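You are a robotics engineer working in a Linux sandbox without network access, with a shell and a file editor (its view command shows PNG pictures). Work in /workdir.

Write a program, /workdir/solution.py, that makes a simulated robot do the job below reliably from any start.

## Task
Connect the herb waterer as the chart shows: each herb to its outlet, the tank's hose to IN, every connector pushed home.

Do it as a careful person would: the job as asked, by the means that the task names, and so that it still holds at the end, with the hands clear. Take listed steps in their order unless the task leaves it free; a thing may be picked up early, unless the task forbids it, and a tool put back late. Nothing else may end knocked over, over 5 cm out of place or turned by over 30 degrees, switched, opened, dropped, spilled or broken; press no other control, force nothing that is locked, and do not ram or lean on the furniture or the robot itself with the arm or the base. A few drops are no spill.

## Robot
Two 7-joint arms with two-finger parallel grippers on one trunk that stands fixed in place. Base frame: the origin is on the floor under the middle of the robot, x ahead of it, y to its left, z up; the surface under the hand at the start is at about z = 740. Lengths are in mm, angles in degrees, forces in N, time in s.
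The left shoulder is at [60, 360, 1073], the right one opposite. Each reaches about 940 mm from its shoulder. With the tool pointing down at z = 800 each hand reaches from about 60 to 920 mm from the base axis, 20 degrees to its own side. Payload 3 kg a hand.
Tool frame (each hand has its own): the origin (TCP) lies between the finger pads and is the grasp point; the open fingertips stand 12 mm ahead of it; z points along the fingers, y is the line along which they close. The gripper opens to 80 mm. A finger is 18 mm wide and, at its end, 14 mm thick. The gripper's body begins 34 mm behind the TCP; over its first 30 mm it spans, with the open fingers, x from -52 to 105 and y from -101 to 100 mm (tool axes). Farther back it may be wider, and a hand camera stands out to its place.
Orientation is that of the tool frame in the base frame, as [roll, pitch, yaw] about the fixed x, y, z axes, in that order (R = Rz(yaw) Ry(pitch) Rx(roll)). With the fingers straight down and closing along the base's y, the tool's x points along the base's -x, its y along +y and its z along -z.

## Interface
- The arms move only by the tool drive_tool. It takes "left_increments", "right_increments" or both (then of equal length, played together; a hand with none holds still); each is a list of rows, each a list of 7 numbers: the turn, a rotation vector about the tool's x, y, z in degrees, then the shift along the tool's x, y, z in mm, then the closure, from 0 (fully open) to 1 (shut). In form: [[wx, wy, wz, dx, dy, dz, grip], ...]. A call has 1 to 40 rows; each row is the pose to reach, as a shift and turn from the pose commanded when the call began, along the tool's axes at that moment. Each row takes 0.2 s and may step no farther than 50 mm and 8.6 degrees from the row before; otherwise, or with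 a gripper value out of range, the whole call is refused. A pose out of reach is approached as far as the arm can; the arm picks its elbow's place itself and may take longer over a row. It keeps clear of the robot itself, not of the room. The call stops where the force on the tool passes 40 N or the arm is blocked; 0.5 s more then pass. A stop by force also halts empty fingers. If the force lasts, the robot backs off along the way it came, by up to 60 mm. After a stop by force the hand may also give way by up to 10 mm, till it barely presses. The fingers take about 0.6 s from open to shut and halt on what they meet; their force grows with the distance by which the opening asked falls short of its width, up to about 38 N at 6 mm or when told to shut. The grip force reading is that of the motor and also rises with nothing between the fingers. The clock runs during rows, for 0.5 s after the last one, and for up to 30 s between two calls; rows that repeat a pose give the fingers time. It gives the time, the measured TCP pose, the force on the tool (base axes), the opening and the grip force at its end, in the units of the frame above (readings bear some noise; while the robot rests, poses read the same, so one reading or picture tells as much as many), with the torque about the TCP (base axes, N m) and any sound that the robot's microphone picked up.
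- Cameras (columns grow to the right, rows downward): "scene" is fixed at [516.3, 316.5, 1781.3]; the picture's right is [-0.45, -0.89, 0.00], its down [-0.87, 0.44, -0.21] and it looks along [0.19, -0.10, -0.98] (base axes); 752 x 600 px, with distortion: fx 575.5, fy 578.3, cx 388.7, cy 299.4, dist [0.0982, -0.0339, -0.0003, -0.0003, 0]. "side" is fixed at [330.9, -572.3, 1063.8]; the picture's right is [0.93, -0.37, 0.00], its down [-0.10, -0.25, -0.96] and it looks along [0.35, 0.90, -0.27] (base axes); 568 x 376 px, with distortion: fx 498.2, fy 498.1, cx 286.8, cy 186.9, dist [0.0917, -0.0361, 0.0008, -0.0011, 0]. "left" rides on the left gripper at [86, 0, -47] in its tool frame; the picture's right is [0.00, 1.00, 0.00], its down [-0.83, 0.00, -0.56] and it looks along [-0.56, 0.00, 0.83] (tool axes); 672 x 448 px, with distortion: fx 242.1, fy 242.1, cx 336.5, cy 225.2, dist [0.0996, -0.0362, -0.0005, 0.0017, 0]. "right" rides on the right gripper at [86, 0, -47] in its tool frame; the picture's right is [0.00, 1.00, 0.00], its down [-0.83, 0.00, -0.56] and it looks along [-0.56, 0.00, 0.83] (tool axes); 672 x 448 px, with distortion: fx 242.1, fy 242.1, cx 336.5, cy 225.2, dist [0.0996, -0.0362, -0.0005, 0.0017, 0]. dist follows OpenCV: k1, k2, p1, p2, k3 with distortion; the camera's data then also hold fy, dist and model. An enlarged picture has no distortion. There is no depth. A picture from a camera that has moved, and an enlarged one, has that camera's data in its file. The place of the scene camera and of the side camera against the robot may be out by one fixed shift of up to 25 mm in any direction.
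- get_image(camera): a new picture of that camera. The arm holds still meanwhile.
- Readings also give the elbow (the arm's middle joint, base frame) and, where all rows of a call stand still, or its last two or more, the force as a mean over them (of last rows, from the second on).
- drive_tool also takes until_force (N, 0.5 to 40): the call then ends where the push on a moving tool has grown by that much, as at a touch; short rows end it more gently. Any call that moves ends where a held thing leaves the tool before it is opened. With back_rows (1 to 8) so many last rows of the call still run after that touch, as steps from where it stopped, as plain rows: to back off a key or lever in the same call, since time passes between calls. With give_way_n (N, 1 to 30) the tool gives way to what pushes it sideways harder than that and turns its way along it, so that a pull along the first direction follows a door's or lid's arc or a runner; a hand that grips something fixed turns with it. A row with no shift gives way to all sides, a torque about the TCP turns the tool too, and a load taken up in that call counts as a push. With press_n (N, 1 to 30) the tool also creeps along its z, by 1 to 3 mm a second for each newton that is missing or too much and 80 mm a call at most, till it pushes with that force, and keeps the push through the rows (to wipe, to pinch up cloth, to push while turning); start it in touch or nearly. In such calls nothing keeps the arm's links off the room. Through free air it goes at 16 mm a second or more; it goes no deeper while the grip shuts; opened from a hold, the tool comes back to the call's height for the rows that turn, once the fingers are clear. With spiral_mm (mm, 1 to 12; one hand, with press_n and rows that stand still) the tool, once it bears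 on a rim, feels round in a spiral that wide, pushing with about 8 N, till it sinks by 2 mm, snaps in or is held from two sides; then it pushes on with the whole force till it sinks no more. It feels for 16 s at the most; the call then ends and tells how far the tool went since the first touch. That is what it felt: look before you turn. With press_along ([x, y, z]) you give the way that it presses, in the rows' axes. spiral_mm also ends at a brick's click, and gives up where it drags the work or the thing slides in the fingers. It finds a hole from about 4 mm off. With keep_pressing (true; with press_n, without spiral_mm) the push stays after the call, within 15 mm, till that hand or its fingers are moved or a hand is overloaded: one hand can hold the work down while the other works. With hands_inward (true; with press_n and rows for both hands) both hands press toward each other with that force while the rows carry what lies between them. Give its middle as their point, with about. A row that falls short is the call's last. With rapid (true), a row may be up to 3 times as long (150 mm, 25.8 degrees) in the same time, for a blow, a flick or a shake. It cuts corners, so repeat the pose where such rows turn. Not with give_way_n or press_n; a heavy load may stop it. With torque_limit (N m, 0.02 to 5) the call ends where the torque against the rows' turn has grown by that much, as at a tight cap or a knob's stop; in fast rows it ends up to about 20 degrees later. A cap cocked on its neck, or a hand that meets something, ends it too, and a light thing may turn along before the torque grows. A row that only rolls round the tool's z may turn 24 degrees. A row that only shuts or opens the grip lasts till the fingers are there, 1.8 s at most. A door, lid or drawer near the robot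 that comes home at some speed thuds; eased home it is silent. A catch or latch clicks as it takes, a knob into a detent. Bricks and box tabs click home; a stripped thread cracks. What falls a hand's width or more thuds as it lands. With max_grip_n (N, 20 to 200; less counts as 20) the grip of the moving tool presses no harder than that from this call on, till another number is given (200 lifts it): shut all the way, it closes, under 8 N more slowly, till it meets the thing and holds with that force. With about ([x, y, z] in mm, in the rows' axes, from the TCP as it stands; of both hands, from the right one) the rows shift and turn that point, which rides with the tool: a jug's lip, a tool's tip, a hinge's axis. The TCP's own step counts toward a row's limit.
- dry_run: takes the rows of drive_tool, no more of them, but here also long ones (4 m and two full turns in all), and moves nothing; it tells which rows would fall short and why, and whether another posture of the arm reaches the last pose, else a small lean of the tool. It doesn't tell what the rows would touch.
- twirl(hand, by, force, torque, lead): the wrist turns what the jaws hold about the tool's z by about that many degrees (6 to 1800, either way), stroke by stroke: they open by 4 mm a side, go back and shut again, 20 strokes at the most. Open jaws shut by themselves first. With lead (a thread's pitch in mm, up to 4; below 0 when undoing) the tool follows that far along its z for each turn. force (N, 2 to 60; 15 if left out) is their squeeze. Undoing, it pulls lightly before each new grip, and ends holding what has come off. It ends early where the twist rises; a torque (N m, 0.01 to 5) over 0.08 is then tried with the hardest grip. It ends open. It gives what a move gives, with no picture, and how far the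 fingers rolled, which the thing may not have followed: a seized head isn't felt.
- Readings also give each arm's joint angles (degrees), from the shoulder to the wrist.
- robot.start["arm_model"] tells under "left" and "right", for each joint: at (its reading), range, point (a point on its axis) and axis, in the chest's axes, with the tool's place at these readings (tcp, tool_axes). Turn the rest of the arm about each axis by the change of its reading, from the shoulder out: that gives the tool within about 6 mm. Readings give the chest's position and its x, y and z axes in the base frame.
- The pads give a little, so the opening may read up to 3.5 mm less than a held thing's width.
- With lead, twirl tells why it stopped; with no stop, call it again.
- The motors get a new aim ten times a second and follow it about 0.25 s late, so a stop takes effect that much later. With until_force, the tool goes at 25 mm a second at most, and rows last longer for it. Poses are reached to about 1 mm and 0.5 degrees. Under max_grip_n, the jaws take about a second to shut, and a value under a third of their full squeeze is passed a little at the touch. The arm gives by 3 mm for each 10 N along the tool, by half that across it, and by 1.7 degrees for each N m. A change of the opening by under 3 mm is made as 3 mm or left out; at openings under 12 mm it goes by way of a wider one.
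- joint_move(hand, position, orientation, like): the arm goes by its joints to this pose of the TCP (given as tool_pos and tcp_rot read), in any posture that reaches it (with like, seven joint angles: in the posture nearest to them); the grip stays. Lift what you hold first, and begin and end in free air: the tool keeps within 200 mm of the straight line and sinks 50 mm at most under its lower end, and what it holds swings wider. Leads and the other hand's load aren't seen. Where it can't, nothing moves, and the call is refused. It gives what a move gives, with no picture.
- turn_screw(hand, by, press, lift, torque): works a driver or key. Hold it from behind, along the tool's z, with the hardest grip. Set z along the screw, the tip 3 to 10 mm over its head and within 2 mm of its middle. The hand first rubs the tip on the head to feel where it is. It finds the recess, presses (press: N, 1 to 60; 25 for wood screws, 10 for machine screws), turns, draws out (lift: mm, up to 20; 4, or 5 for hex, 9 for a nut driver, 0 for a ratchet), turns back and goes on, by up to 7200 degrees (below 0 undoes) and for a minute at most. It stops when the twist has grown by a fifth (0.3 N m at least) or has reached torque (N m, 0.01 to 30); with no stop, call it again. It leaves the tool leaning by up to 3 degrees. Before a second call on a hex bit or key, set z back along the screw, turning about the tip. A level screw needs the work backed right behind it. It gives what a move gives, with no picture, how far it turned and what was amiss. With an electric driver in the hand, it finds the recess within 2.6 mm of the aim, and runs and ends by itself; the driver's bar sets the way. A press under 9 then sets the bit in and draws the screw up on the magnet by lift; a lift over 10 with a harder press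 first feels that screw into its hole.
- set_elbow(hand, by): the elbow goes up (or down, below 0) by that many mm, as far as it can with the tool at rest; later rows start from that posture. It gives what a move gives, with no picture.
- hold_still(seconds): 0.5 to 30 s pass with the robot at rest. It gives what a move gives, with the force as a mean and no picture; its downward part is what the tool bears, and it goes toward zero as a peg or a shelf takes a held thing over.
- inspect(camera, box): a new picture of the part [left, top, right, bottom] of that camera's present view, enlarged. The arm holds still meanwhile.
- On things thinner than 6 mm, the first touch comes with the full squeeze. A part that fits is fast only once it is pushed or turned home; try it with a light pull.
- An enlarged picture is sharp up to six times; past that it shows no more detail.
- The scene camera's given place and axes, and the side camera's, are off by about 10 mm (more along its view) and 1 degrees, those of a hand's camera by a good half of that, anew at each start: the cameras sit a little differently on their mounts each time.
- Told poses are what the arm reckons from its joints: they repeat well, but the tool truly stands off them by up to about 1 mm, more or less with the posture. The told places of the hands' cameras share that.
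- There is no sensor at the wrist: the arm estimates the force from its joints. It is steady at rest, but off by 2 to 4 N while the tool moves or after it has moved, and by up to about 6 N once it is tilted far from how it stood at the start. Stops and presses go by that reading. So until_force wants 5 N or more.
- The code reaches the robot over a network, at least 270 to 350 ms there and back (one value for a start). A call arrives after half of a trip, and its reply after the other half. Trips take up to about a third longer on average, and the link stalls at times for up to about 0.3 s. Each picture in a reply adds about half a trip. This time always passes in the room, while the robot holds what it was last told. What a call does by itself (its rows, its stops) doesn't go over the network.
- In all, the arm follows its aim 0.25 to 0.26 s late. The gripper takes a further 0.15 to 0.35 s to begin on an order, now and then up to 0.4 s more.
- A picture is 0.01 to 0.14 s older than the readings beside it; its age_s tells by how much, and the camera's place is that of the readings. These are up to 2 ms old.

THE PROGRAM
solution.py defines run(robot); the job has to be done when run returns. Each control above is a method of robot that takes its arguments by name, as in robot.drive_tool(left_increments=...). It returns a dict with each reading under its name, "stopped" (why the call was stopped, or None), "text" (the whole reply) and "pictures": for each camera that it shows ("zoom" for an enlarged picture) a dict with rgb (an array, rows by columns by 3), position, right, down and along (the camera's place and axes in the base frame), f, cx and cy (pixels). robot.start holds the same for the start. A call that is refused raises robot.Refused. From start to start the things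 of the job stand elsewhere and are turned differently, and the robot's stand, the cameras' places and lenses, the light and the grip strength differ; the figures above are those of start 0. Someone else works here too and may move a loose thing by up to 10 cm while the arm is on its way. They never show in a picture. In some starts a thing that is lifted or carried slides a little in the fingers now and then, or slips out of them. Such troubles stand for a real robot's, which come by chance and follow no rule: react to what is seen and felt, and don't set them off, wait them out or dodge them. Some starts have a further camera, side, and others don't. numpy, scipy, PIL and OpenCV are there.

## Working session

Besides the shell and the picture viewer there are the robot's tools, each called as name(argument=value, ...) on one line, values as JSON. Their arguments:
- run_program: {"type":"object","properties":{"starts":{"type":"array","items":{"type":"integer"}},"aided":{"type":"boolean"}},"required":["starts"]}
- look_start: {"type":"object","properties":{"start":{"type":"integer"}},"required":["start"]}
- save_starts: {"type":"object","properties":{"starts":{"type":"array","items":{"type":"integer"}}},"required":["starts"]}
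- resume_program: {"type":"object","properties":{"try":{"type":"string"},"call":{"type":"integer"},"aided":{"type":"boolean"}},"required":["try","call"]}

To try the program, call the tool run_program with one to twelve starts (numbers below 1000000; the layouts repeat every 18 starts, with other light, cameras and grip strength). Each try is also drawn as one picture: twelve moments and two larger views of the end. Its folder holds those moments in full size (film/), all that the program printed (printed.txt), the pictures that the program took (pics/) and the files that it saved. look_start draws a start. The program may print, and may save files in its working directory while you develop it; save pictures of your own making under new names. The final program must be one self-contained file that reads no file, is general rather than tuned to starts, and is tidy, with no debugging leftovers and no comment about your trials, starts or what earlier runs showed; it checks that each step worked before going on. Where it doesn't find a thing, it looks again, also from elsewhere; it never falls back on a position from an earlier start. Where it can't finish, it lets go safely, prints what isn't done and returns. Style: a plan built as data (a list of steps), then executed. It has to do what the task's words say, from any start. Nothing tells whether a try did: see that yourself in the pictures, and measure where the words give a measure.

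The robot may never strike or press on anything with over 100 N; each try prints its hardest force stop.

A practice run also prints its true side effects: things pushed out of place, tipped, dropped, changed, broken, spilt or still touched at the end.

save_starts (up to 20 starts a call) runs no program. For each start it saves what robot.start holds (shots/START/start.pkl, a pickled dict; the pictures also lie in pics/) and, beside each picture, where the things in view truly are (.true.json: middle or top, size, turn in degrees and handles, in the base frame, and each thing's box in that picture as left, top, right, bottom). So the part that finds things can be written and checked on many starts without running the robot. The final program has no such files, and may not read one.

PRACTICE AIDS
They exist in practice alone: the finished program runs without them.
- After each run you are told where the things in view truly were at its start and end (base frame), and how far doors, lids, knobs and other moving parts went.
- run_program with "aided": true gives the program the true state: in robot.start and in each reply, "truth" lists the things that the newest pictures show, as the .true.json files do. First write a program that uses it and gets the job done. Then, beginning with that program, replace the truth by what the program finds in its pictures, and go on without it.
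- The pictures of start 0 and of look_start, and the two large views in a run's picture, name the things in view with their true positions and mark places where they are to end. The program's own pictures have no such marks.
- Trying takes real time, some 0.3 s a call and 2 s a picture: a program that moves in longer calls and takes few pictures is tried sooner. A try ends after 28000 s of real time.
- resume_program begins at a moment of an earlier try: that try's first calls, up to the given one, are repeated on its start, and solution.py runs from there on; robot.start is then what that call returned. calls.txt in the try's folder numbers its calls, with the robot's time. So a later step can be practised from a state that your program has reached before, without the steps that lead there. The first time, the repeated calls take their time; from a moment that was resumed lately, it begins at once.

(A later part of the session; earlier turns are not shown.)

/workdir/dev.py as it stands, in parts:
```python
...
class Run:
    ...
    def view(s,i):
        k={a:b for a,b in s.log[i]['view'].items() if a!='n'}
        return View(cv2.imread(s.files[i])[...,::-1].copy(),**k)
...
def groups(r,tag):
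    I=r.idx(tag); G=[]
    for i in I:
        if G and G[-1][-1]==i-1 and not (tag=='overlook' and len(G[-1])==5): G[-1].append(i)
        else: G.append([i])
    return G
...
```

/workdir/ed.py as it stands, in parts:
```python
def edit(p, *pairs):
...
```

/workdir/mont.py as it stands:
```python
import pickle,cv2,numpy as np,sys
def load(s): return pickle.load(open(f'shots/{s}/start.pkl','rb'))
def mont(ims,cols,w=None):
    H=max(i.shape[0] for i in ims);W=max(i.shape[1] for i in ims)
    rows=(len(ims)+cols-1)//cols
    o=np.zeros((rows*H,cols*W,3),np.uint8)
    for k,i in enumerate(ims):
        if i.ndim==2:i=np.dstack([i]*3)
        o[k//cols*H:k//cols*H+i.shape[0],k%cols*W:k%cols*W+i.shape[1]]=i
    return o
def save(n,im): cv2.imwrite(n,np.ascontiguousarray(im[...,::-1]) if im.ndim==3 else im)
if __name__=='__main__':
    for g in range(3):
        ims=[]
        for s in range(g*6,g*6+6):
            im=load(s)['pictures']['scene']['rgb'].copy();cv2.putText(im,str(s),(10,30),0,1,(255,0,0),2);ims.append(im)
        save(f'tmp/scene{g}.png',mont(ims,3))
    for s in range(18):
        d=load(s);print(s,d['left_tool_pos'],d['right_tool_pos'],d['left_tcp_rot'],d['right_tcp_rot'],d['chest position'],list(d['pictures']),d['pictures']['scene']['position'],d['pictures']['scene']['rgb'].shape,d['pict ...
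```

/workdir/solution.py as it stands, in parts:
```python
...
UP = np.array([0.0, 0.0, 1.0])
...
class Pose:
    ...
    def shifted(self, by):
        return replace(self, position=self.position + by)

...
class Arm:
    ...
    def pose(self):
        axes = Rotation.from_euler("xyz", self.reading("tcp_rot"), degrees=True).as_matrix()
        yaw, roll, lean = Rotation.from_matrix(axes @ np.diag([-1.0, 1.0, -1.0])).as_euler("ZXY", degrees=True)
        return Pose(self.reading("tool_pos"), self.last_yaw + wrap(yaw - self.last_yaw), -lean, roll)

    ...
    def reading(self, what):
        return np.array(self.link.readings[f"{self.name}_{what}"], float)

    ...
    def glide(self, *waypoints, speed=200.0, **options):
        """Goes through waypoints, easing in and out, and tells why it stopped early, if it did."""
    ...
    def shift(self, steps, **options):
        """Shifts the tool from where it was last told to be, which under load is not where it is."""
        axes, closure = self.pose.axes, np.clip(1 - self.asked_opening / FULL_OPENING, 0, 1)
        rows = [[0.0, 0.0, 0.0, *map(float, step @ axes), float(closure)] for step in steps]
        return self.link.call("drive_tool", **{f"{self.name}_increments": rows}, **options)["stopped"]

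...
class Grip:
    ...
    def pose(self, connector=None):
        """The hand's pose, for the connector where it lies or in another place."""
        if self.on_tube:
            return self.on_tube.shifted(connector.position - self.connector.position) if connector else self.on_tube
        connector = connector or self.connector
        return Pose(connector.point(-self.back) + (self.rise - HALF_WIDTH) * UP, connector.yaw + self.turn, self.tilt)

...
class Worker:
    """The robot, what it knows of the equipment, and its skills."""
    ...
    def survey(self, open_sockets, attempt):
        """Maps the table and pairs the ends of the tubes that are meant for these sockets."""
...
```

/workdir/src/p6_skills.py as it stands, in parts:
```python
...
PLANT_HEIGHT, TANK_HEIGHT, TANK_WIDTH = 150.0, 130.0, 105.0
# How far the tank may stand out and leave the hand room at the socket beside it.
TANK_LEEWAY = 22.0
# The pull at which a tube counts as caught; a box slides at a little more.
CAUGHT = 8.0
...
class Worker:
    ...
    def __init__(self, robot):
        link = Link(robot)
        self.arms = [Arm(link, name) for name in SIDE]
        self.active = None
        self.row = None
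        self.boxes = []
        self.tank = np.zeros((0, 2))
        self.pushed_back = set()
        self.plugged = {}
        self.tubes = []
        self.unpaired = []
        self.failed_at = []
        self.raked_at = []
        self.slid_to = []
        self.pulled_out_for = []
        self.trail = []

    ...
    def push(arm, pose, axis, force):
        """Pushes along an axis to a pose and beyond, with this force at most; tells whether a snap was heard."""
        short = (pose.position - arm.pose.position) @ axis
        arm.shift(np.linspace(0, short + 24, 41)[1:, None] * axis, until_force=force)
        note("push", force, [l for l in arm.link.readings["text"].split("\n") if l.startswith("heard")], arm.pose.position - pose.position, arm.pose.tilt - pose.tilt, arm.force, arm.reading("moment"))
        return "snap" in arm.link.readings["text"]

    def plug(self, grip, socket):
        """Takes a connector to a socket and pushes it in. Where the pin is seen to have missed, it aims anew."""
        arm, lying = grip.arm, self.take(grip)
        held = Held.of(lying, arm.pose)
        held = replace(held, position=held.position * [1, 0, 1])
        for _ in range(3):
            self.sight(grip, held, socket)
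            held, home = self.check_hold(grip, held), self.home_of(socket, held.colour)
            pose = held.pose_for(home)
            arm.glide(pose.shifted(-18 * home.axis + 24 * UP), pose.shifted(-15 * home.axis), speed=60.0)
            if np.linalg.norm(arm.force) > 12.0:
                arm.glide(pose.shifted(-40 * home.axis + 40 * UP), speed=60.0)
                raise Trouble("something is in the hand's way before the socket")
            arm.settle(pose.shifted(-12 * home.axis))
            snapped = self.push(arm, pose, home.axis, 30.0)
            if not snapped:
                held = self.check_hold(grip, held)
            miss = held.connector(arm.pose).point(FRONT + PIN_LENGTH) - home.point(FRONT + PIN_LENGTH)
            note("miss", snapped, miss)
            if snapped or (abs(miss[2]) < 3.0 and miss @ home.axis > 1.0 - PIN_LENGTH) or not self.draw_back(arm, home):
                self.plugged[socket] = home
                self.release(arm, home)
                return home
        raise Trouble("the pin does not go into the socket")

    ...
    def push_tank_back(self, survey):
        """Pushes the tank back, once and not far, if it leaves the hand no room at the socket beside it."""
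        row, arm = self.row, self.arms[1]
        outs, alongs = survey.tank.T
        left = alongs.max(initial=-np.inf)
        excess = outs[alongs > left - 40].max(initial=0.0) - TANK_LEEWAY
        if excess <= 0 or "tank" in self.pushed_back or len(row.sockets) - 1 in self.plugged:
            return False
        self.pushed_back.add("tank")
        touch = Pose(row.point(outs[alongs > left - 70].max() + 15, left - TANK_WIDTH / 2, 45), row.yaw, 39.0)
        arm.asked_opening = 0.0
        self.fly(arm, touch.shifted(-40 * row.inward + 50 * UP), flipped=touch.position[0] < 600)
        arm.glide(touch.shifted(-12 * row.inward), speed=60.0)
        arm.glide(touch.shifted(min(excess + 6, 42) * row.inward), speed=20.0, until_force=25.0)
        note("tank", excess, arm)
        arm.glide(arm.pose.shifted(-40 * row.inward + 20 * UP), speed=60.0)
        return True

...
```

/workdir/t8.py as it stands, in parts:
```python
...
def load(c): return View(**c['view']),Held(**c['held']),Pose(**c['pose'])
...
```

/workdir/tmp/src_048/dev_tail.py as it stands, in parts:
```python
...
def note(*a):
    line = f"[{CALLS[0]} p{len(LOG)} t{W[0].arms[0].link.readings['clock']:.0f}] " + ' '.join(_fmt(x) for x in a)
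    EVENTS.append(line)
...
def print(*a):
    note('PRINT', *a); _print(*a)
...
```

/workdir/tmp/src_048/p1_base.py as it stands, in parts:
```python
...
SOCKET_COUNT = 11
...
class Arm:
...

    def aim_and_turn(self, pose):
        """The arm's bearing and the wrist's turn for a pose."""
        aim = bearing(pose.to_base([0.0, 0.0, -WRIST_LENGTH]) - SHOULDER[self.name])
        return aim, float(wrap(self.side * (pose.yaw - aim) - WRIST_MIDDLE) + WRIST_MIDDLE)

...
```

```bash
cd /workdir && cat src/p5_survey.py; python - <<'E'
import pickle
for r in ['048_start281','047_start263','046_start245']:
    try: L=pickle.load(open(f'runs/{r}/log.pkl','rb'))['log']
    except Exception as e: print(r,e); continue
    last=None
    for e in L:
        for t in (e['truth'] or []):
            if 'tank' in t.get('name',''):
                k=str({a:b for a,b in t.items() if a not in('box',)})
                if k!=last: print(r,e['calls'],k[:300])
                last=k
E
```

```text
# ------------------------------------------------------------------ survey

class Survey:
    """The table in front of the sockets as a map, 1 mm a pixel, made of views from one place."""

    def __init__(self, views, row, plugged):
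        self.views, self.row, self.eye = views, row, views[0].position
        self.grid = plane_grid(row.point(-20, 580, TUBE_RADIUS), -row.left, -row.inward, 1160, 380, 1.0)
        self.rgb, self.seen = mosaic(views, self.grid)
        self.dark, self.middles = tube_maps(self.rgb)
        paleness = self.rgb.min(axis=2) / (self.rgb.max(axis=2) + 1.0)
        self.metal = cv2.dilate(np.clip((paleness - 0.65) / 0.15, 0, 1) * (self.dark == 0), disc_kernel(1))
        out, along, _ = np.moveaxis(row.measure(self.grid), -1, 0)
        self.edge = self.find_edge()
        beside_pots = self.seen & (out < 130) & (along < row.measure(row.sockets[-1])[1])
        bluish = tint(cv2.blur(self.rgb, (3, 3)), "blue") > -0.17
        tank = cv2.morphologyEx((bluish & beside_pots).astype(np.uint8), cv2.MORPH_OPEN, disc_kernel(12))
        self.tank = np.column_stack([out[tank > 0], along[tank > 0]])
        self.blue = (tint(self.rgb, "blue") > 0.1) & (tank == 0)
        self.on_table = (self.seen & (out > row.front_at(along) + 2) & (out < self.edge + 22)
                         & (cv2.dilate(tank, disc_kernel(6)) == 0))
        self.beyond = self.seen & (out > self.edge + 2)
        self.connectors = self.spot("green", plugged)
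        if all(connector.colour != "blue" for connector in plugged):
            self.connectors += self.spot("blue", plugged)[:1]
        for connector in self.connectors:
            if connector.colour == "blue":
                self.blue &= cv2.dilate(self.silhouette(connector), disc_kernel(2)) == 0
        self.cords = (self.dark > 0.8) | self.blue

    def find_edge(self):
        """How far out the table ends: the strongest change of colour that runs all along the row."""
        first = 200
        profile = np.median(self.rgb[first:-20, 200:-200].astype(np.float32), axis=1)
        line = first + np.abs(ndimage.gaussian_filter1d(profile, 1.5, axis=0, order=1)).sum(axis=1).argmax()
        return self.row.measure(self.grid[line, 0])[0]

    def cords_at(self, points):
        """How many of these points lie under a tube or the hose."""
        pixels = np.clip(np.round(self.pixels(points)).astype(int), 0, np.array(self.cords.shape[::-1]) - 1)
        return int(self.cords[pixels[:, 1], pixels[:, 0]].sum())

    def is_crossed(self, connector):
        """Whether a tube lies over a connector, and so is raised beside it."""
        return self.cords_at([connector.point(along) + HALF_WIDTH * UP for along in np.arange(-11, 12)]) >= 3

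    def pixels(self, points):
        """Where points appear in the map."""
        rays = np.asarray(points) - self.eye
        points = self.eye + rays * (self.grid[0, 0, 2] - self.eye[2]) / rays[..., 2:]
        return (points - self.grid[0, 0]) @ np.array([-self.row.left, -self.row.inward]).T

    def points(self, pixels, height=TUBE_RADIUS):
        """The points so high over the table that appear at these pixels."""
        rays = self.grid[0, 0] + np.asarray(pixels) @ [-self.row.left, -self.row.inward] - self.eye
        return self.eye + rays * (self.row.table + height - self.eye[2]) / rays[..., 2:]

    def silhouette(self, connector, corner=(0, 0), shape=None):
        """The connector's shape in the map, or in the part of it with this corner and shape."""
        image = np.zeros(shape or self.seen.shape, np.uint8)
        for hull in connector.hulls():
            corners = np.round(16 * (self.pixels(hull) - corner)).astype(np.int32)
            cv2.fillConvexPoly(image, cv2.convexHull(corners), 1, shift=4)
        return image

    def spot(self, colour, plugged):
        """The loose connectors of a colour, the plainest first."""
        coloured = (tint(cv2.GaussianBlur(self.rgb, (0, 0), 0.7), colour) > 0) & self.on_table
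        covered = (self.dark > 0.5) | (cv2.dilate(self.blue.astype(np.uint8), disc_kernel(1)) > 0) & (colour != "blue")
        evidence = np.where(coloured, 1.0, np.where(covered, 0.0, -1.0)).astype(np.float32)
        for connector in plugged:
            evidence[cv2.dilate(self.silhouette(connector), disc_kernel(4)) > 0] = 0.0
        evidence, found = np.pad(evidence, 60, constant_values=-1.0), []
        crowding = cv2.blur((evidence > 0).astype(np.float32), (13, 13))
        while crowding.max() > 0.45 and len(found) < SOCKET_COUNT + 3:
            line, column = np.unravel_index(crowding.argmax(), crowding.shape)
            match, guess = self.best_template(colour, evidence[line - 60:line + 61, column - 60:column + 61],
                                              np.array([column, line]) - 60)
            crowding[line - 6:line + 7, column - 6:column + 7] = 0.0
            if match < 0.42:
                continue
            connector, agreeing = fit_connector(guess, self.sharpest(guess.position), [3, 3, 0.2, 8, 2, 3])
            connector = connector if agreeing > 0.35 else guess
            explained = np.pad(cv2.dilate(self.silhouette(connector), disc_kernel(1)), 60) > 0
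            evidence[explained], crowding[explained] = -0.3, 0.0
            found.append((match, connector))
        return [connector for _, connector in sorted(found, key=lambda entry: -entry[0])]

    def best_template(self, colour, evidence, pixel):
        """The lying connector that best explains the evidence round a pixel of the map, and how well."""
        best = (-1.0, None)
        for yaw in range(0, 360, 10):
            trial = Connector(colour, self.points(pixel, HALF_WIDTH), yaw)
            body = self.silhouette(trial, pixel - 42, (85, 85))
            template = ((1.25 * body - 0.25 * cv2.dilate(body, disc_kernel(2))) / body.sum()).astype(np.float32)
            _, match, _, place = cv2.minMaxLoc(cv2.matchTemplate(evidence, template, cv2.TM_CCORR))
            trial.position = self.points(pixel + np.array(place) - 18, HALF_WIDTH)
            pin, tube = (sample(image, self.pixels([trial.point(along) for along in span])).mean()
                         for image, span in ((self.metal, range(16, 21)), (self.dark, range(-33, -24))))
            match += 0.12 * (pin + (tube - 1 if colour == "green" else 0.0))
            if match > best[0]:
                best = (match, trial)
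        return best

    def sharpest(self, point):
        """The best view of a point, in a list; an empty one if there is none."""
        views = [view for view in self.views if view.shows(point, 30 * view.scale_at(point))]
        return sorted(views, key=lambda view: view.focal[0])[-1:]


def tube_maps(rgb):
    """How much each pixel looks like black tube, and like the sheen along its middle, from 0 to 1."""
    smooth = cv2.GaussianBlur(rgb, (0, 0), 0.7)
    value = smooth.max(axis=2)
    surround = cv2.blur(cv2.morphologyEx(value, cv2.MORPH_CLOSE, disc_kernel(16)), (9, 9)).astype(np.float32)
    dark = np.clip((0.5 - value / (surround + 1)) / 0.22, 0.0, 1.0).astype(np.float32)
    inside = np.minimum(cv2.GaussianBlur(dark, (0, 0), 1.3) / 0.85, 1.0)
    ridge = cv2.morphologyEx(smooth[..., 2], cv2.MORPH_TOPHAT, disc_kernel(2)) / (0.03 * surround + 1)
    return dark, inside * (0.9 + 0.1 * np.minimum(ridge, 1.0))
```

```bash
cd /workdir && python - <<'E'
import pickle
for r in ['048_start281','047_start263','046_start245']:
    L=pickle.load(open(f'runs/{r}/log.pkl','rb'))['log']
    names=set()
    for e in L:
        for t in (e['truth'] or []):
            names.add(t.get('name') if isinstance(t,dict) else str(t)[:40])
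    print(names)
    last=None
    for e in L:
        for t in (e['truth'] or []):
            if 'water' in t.get('name','') or 'reserv' in t.get('name','') or 'jug' in t.get('name',''):
                k=str({a:b for a,b in t.items() if a not in('box',)})
                if k!=last: print(r,e['calls'],k[:300])
                last=k
E
ls runs/048_start281 runs/048_start281/film | head -40
```

```text
{'green connector', 'blue hose', 'black tube'}
{'green connector', 'blue hose', 'black tube'}
{'green connector', 'blue hose', 'black tube'}
runs/048_start281:
calls.txt
events.txt
film
film.png
log.pkl
pics
printed.txt
solution.py
trace.txt

runs/048_start281/film:
00_0s.png
01_48s.png
02_95s.png
03_166s.png
04_236s.png
05_385s.png
06_533s.png
07_771s.png
08_904s.png
09_1112s.png
10_1302s.png
11_1530s.png
```

```bash
cd /workdir && python - <<'E'
from dev import *
r=Run('048_start281')
ims=[]
for k in (0,1):
    G=groups(r,'overlook')[k]
    ims.append(r.view(G[4-3]).rgb)
    ims.append(r.view(G[0]).rgb)
print([i.shape for i in ims])
ims=[cv2.resize(i,(750,500)) for i in ims]
save('tmp/a.png',np.vstack([np.hstack(ims[:2]),np.hstack(ims[2:])]))
E
```

```text
[(448, 672, 3), (448, 672, 3), (448, 672, 3), (448, 672, 3)]
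```

View /workdir/tmp/a.png

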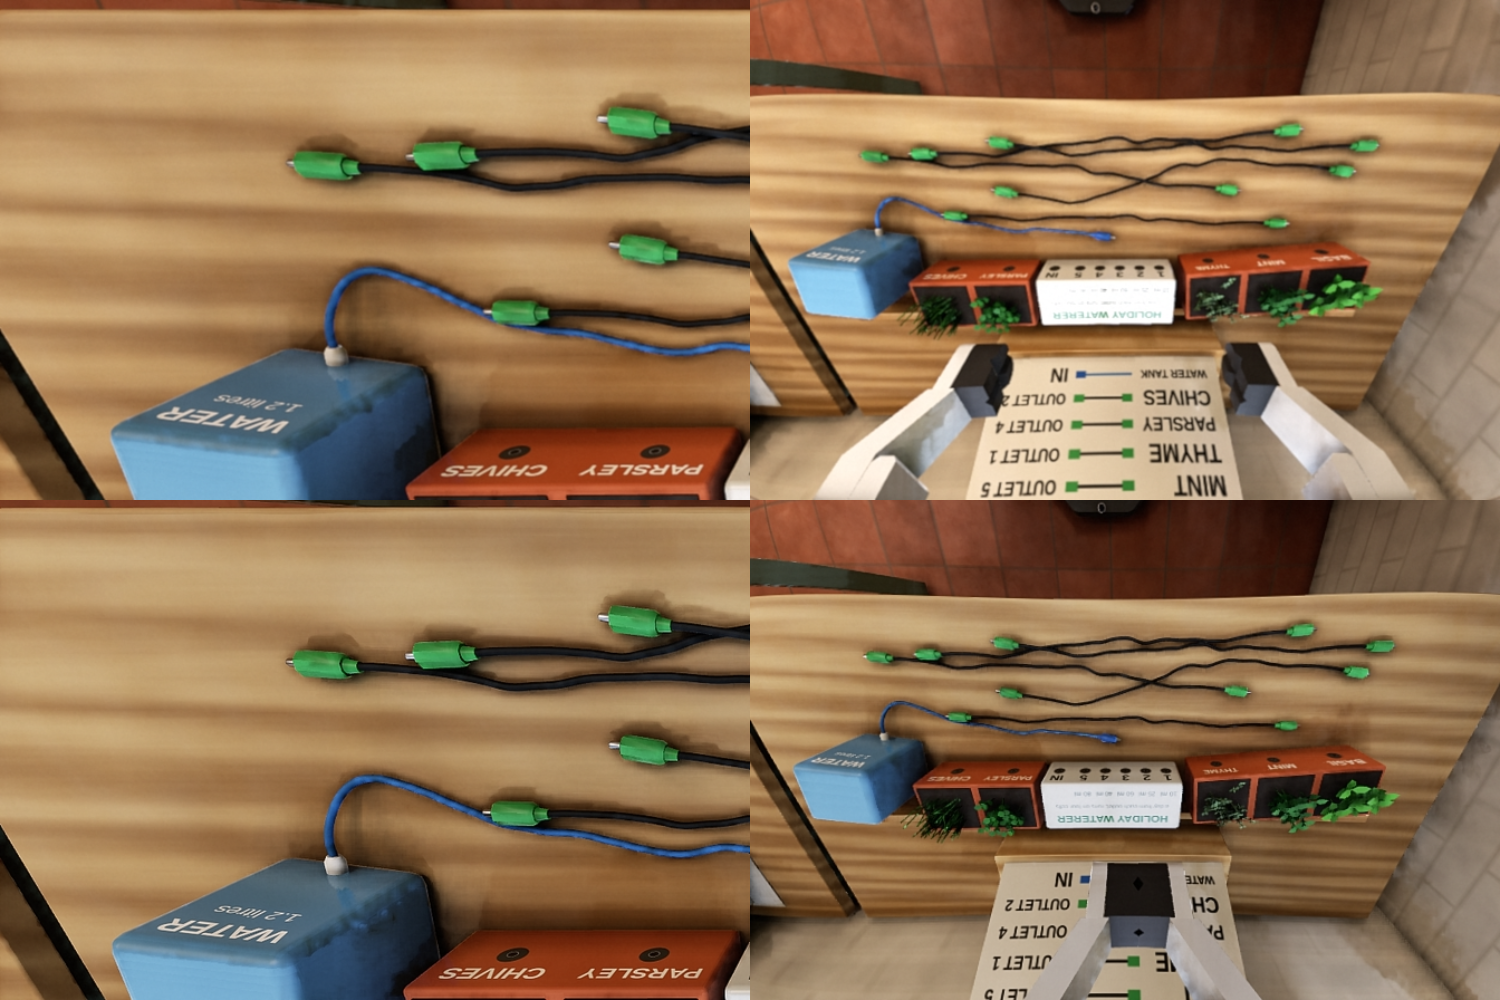

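View /workdir/runs/048_start281/film/02_95s.png

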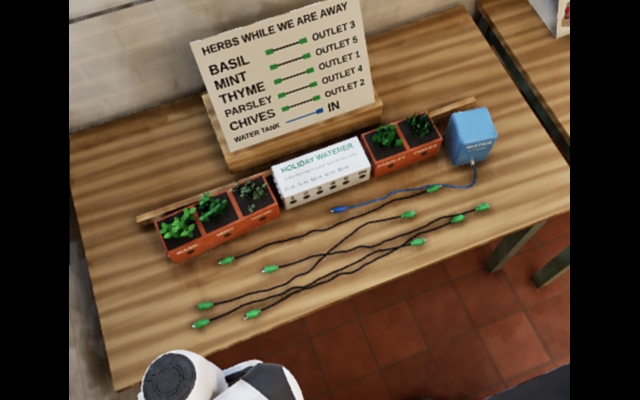

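```bash
cd /workdir && cat exh.py | head -40; cat > ex.py <<'E'
RESUME=('048_start281',60)
def EXPERIMENT(robot):
    w=Worker(robot); row=w.row; arm=w.arms[1]; w.active=arm
    arm.asked_opening=0.0
    start=arm.pose
    note('start',arm)
    touch=start.shifted(12*row.inward)
    for k in range(6):
        short=(touch.position+39*row.inward-arm.pose.position)@row.inward
        st=arm.shift(np.linspace(0,short,41)[1:,None]*row.inward,until_force=33.0)
        note('stroke',k,arm,st and st[:80], arm.reading('moment'))
        if not st: break
    arm.glide(arm.pose.shifted(-40 * row.inward + 20 * UP), speed=60.0)
    s=w.survey([],0)
    outs,alongs=s.tank.T; left=alongs.max()
    note('tank',left,outs[alongs>left-40].max(),outs.max())
E
cat src/p*.py src/dev_tail.py exh.py ex.py > solution.py; sed -n 58,63p runs/048_start281/calls.txt | cut -c1-200
```

```text
def tr(w,k):
    T=[t for t in w.arms[0].link.readings['truth'] if t['name']=='green connector']
    t=min(T,key=lambda t:np.linalg.norm(np.array(t['centre'])-w.row.sockets[k])); return t['centre'],t['tilt']
def st(a,pose,tag=''):
    note(tag,a.pose.position-pose.position,np.round(a.pose.angles-pose.angles,1),'F',a.force,'M',np.round(a.reading('moment')*100),a.opening)
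58 98.4 s joint_move
59 100.1 s drive_tool
60 102.3 s drive_tool
61 104.3 s drive_tool
62 106.4 s drive_tool
63 108.2 s drive_tool
```

resume_program(try="048_start281", call=60, aided=true)

```text
start 281: the program ran to its end; ended at 122 s after 9 calls; force stops 0; side effects: none; picture: runs/049_start281/film.png
truly, at the start (base frame, mm): black tube middle [564.0, 50.0, 743.0]; green connector middle [547.0, 347.0, 748.0], turned 166.0 degrees; green connector middle [582.0, -245.0, 748.0], turned 179.0 degrees; black tube middle [572.0, 176.0, 744.0]; green connector middle [573.0, 473.0, 748.0], turned 163.0 degrees; green connector middle [562.0, -120.0, 748.0], turned -96.0 degrees; black tube middle [608.0, -26.0, 744.0]; green connector middle [639.0, 269.0, 748.0], turned -66.0 degrees; green connector middle [588.0, -322.0, 748.0], turned 172.0 degrees; black tube middle [620.0, 160.0, 743.0]; green connector middle [612.0, 451.0, 748.0], turned 144.0 degrees; green connector middle [642.0, -129.0, 748.0], turned 159.0 degrees; black tube middle [695.0, 71.0, 743.0]; green connector middle [703.0, 367.0, 748.0], turned 166.0 degrees; green connector middle [686.0, -226.0, 748.0], turned 174.0 degrees; blue hose middle [699.0, -182.0, 745.0]
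truly, at the end (base frame, mm): black tube middle [564.0, 50.0, 743.0]; green connector middle [547.0, 347.0, 748.0], turned 166.0 degrees; green connector middle [582.0, -245.0, 748.0], turned 179.0 degrees; black tube middle [572.0, 176.0, 744.0]; green connector middle [573.0, 473.0, 748.0], turned 163.0 degrees; green connector middle [562.0, -120.0, 748.0], turned -96.0 degrees; black tube middle [608.0, -26.0, 744.0]; green connector middle [639.0, 269.0, 748.0], turned -66.0 degrees; green connector middle [588.0, -322.0, 748.0], turned 172.0 degrees; black tube middle [620.0, 160.0, 743.0]; green connector middle [612.0, 451.0, 748.0], turned 144.0 degrees; green connector middle [642.0, -129.0, 748.0], turned 159.0 degrees; black tube middle [695.0, 71.0, 743.0]; green connector middle [703.0, 367.0, 748.0], turned 166.0 degrees; green connector middle [686.0, -226.0, 748.0], turned 178.0 degrees; blue hose middle [713.0, -186.0, 745.0]
```

```bash
cd /workdir && cat runs/049_start281/events.txt; cat runs/049_start281/trace.txt | cut -c1-400 | head -4
```

```text
[60 p0 t102] start right [  84.8 -448.7   44.6] [ 0.1 39.  -0.2] F[-1.2  1.6  3. ] o0.0
[61 p0 t111] stroke 0 right [  37.9 -449.7   47.3] [-0.4 39.1  0.2] F[-13.1  -0.5   5.4] o0.0 None [-0.  -0.  -0.1]
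[69 p5 t119] tank -398.00 18.00 20.00
61 t111.3 shift<EXPERIMENT<run<<module><_run_code right [742.5, -362.0, 787.4] [179.8, 39.1, 179.5] F[-13.1, -0.5, 5.4] o0.0 J[-1.6, 46.4, 2.5, 115.4, 4.3, -20.9, -4.7] E[346.0, -364.9, 1231.2] None right joints allow a turn about the tool's z of: [200.0, -290.0]
62 t113.3 play<glide<EXPERIMENT<run<<module> right [706.5, -361.3, 805.0] [179.6, 39.1, 179.7] F[1.8, 0.8, -0.2] o0.0 J[-2.8, 40.6, 3.5, 124.3, 3.5, -24.1, -4.5] E[327.9, -368.3, 1259.1] None right joints allow a turn about the tool's z of: [180.0, -270.0]
63 t115.3 play<glide<rise<fly<overlook right [706.8, -362.0, 910.4] [179.6, 39.1, 179.7] F[0.8, -0.2, -0.1] o0.0 J[-2.3, 24.7, 2.9, 129.5, 4.3, -13.3, -4.4] E[267.0, -364.2, 1325.9] None right joints allow a turn about the tool's z of: [210.0, -300.0]
64 t119.0 swing<fly<overlook<survey<EXPERIMENT right [604.6, 77.7, 1170.5] [179.9, -7.7, 179.8] F[2.8, 0.6, 0.1] o0.0 J[35.4, 36.9, 3.5, 49.2, 2.8, 100.0, 38.9] E[266.1, -208.0, 1276.0] None 
```

```bash
cd /workdir && cat > /tmp/e1.py <<'E'
from ed import edit
edit('src/p1_base.py',
('''    def aim_and_turn(self, pose):''','''    def creep(self, way, force):
        """Shifts the tool slowly, pushing with this force at most, and tells why it stopped early, if it did."""
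        return self.shift(np.linspace(0, 1, 41)[1:, None] * way, until_force=force)

    def aim_and_turn(self, pose):'''))
edit('src/p6_skills.py',
('''# How far the tank may stand out and leave the hand room at the socket beside it.
TANK_LEEWAY = 22.0
''','''# How far the tank may stand out and leave the hand room at the socket beside it, and how far it may be pushed.
TANK_LEEWAY, TANK_TRAVEL = 22.0, 42.0
'''),
('''        self.tank = np.zeros((0, 2))
''','''        self.tank = np.zeros((0, 2))
        self.tank_travel = 0.0
'''),
('''        arm.shift(np.linspace(0, short + 24, 41)[1:, None] * axis, until_force=force)
''','''        arm.creep((short + 24) * axis, force)
'''),
('''            arm.glide(pose.shifted(-18 * home.axis + 24 * UP), pose.shifted(-15 * home.axis), speed=60.0)
            if np.linalg.norm(arm.force) > 12.0:
''','''            way_in = pose.shifted(-18 * home.axis + 24 * UP), pose.shifted(-15 * home.axis)
            if arm.glide(*way_in, speed=60.0, until_force=15.0) or np.linalg.norm(arm.force) > 12.0:
'''),
('''        """Pushes the tank back, once and not far, if''','''        """Pushes the tank back, but not far in all, if'''),
('''        if excess <= 0 or "tank" in self.pushed_back or len(row.sockets) - 1 in self.plugged:
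            return False
        self.pushed_back.add("tank")
''','''        distance = min(excess + 6, TANK_TRAVEL - self.tank_travel)
        if distance <= 6 or SOCKET_COUNT - 1 in self.plugged:
            return False
        self.tank_travel += 10.0
'''),
('''        arm.glide(touch.shifted(min(excess + 6, 42) * row.inward), speed=20.0, until_force=25.0)
        note("tank", excess, arm)
''','''        arm.creep((distance + 12) * row.inward, 33.0)
        self.tank_travel += max((arm.pose.position - touch.position) @ row.inward - 10.0, 0.0)
        note("tank", excess, arm, self.tank_travel)
'''))
E
PYTHONPATH=. python /tmp/e1.py && sh build.sh
```

```text
(no output)
```

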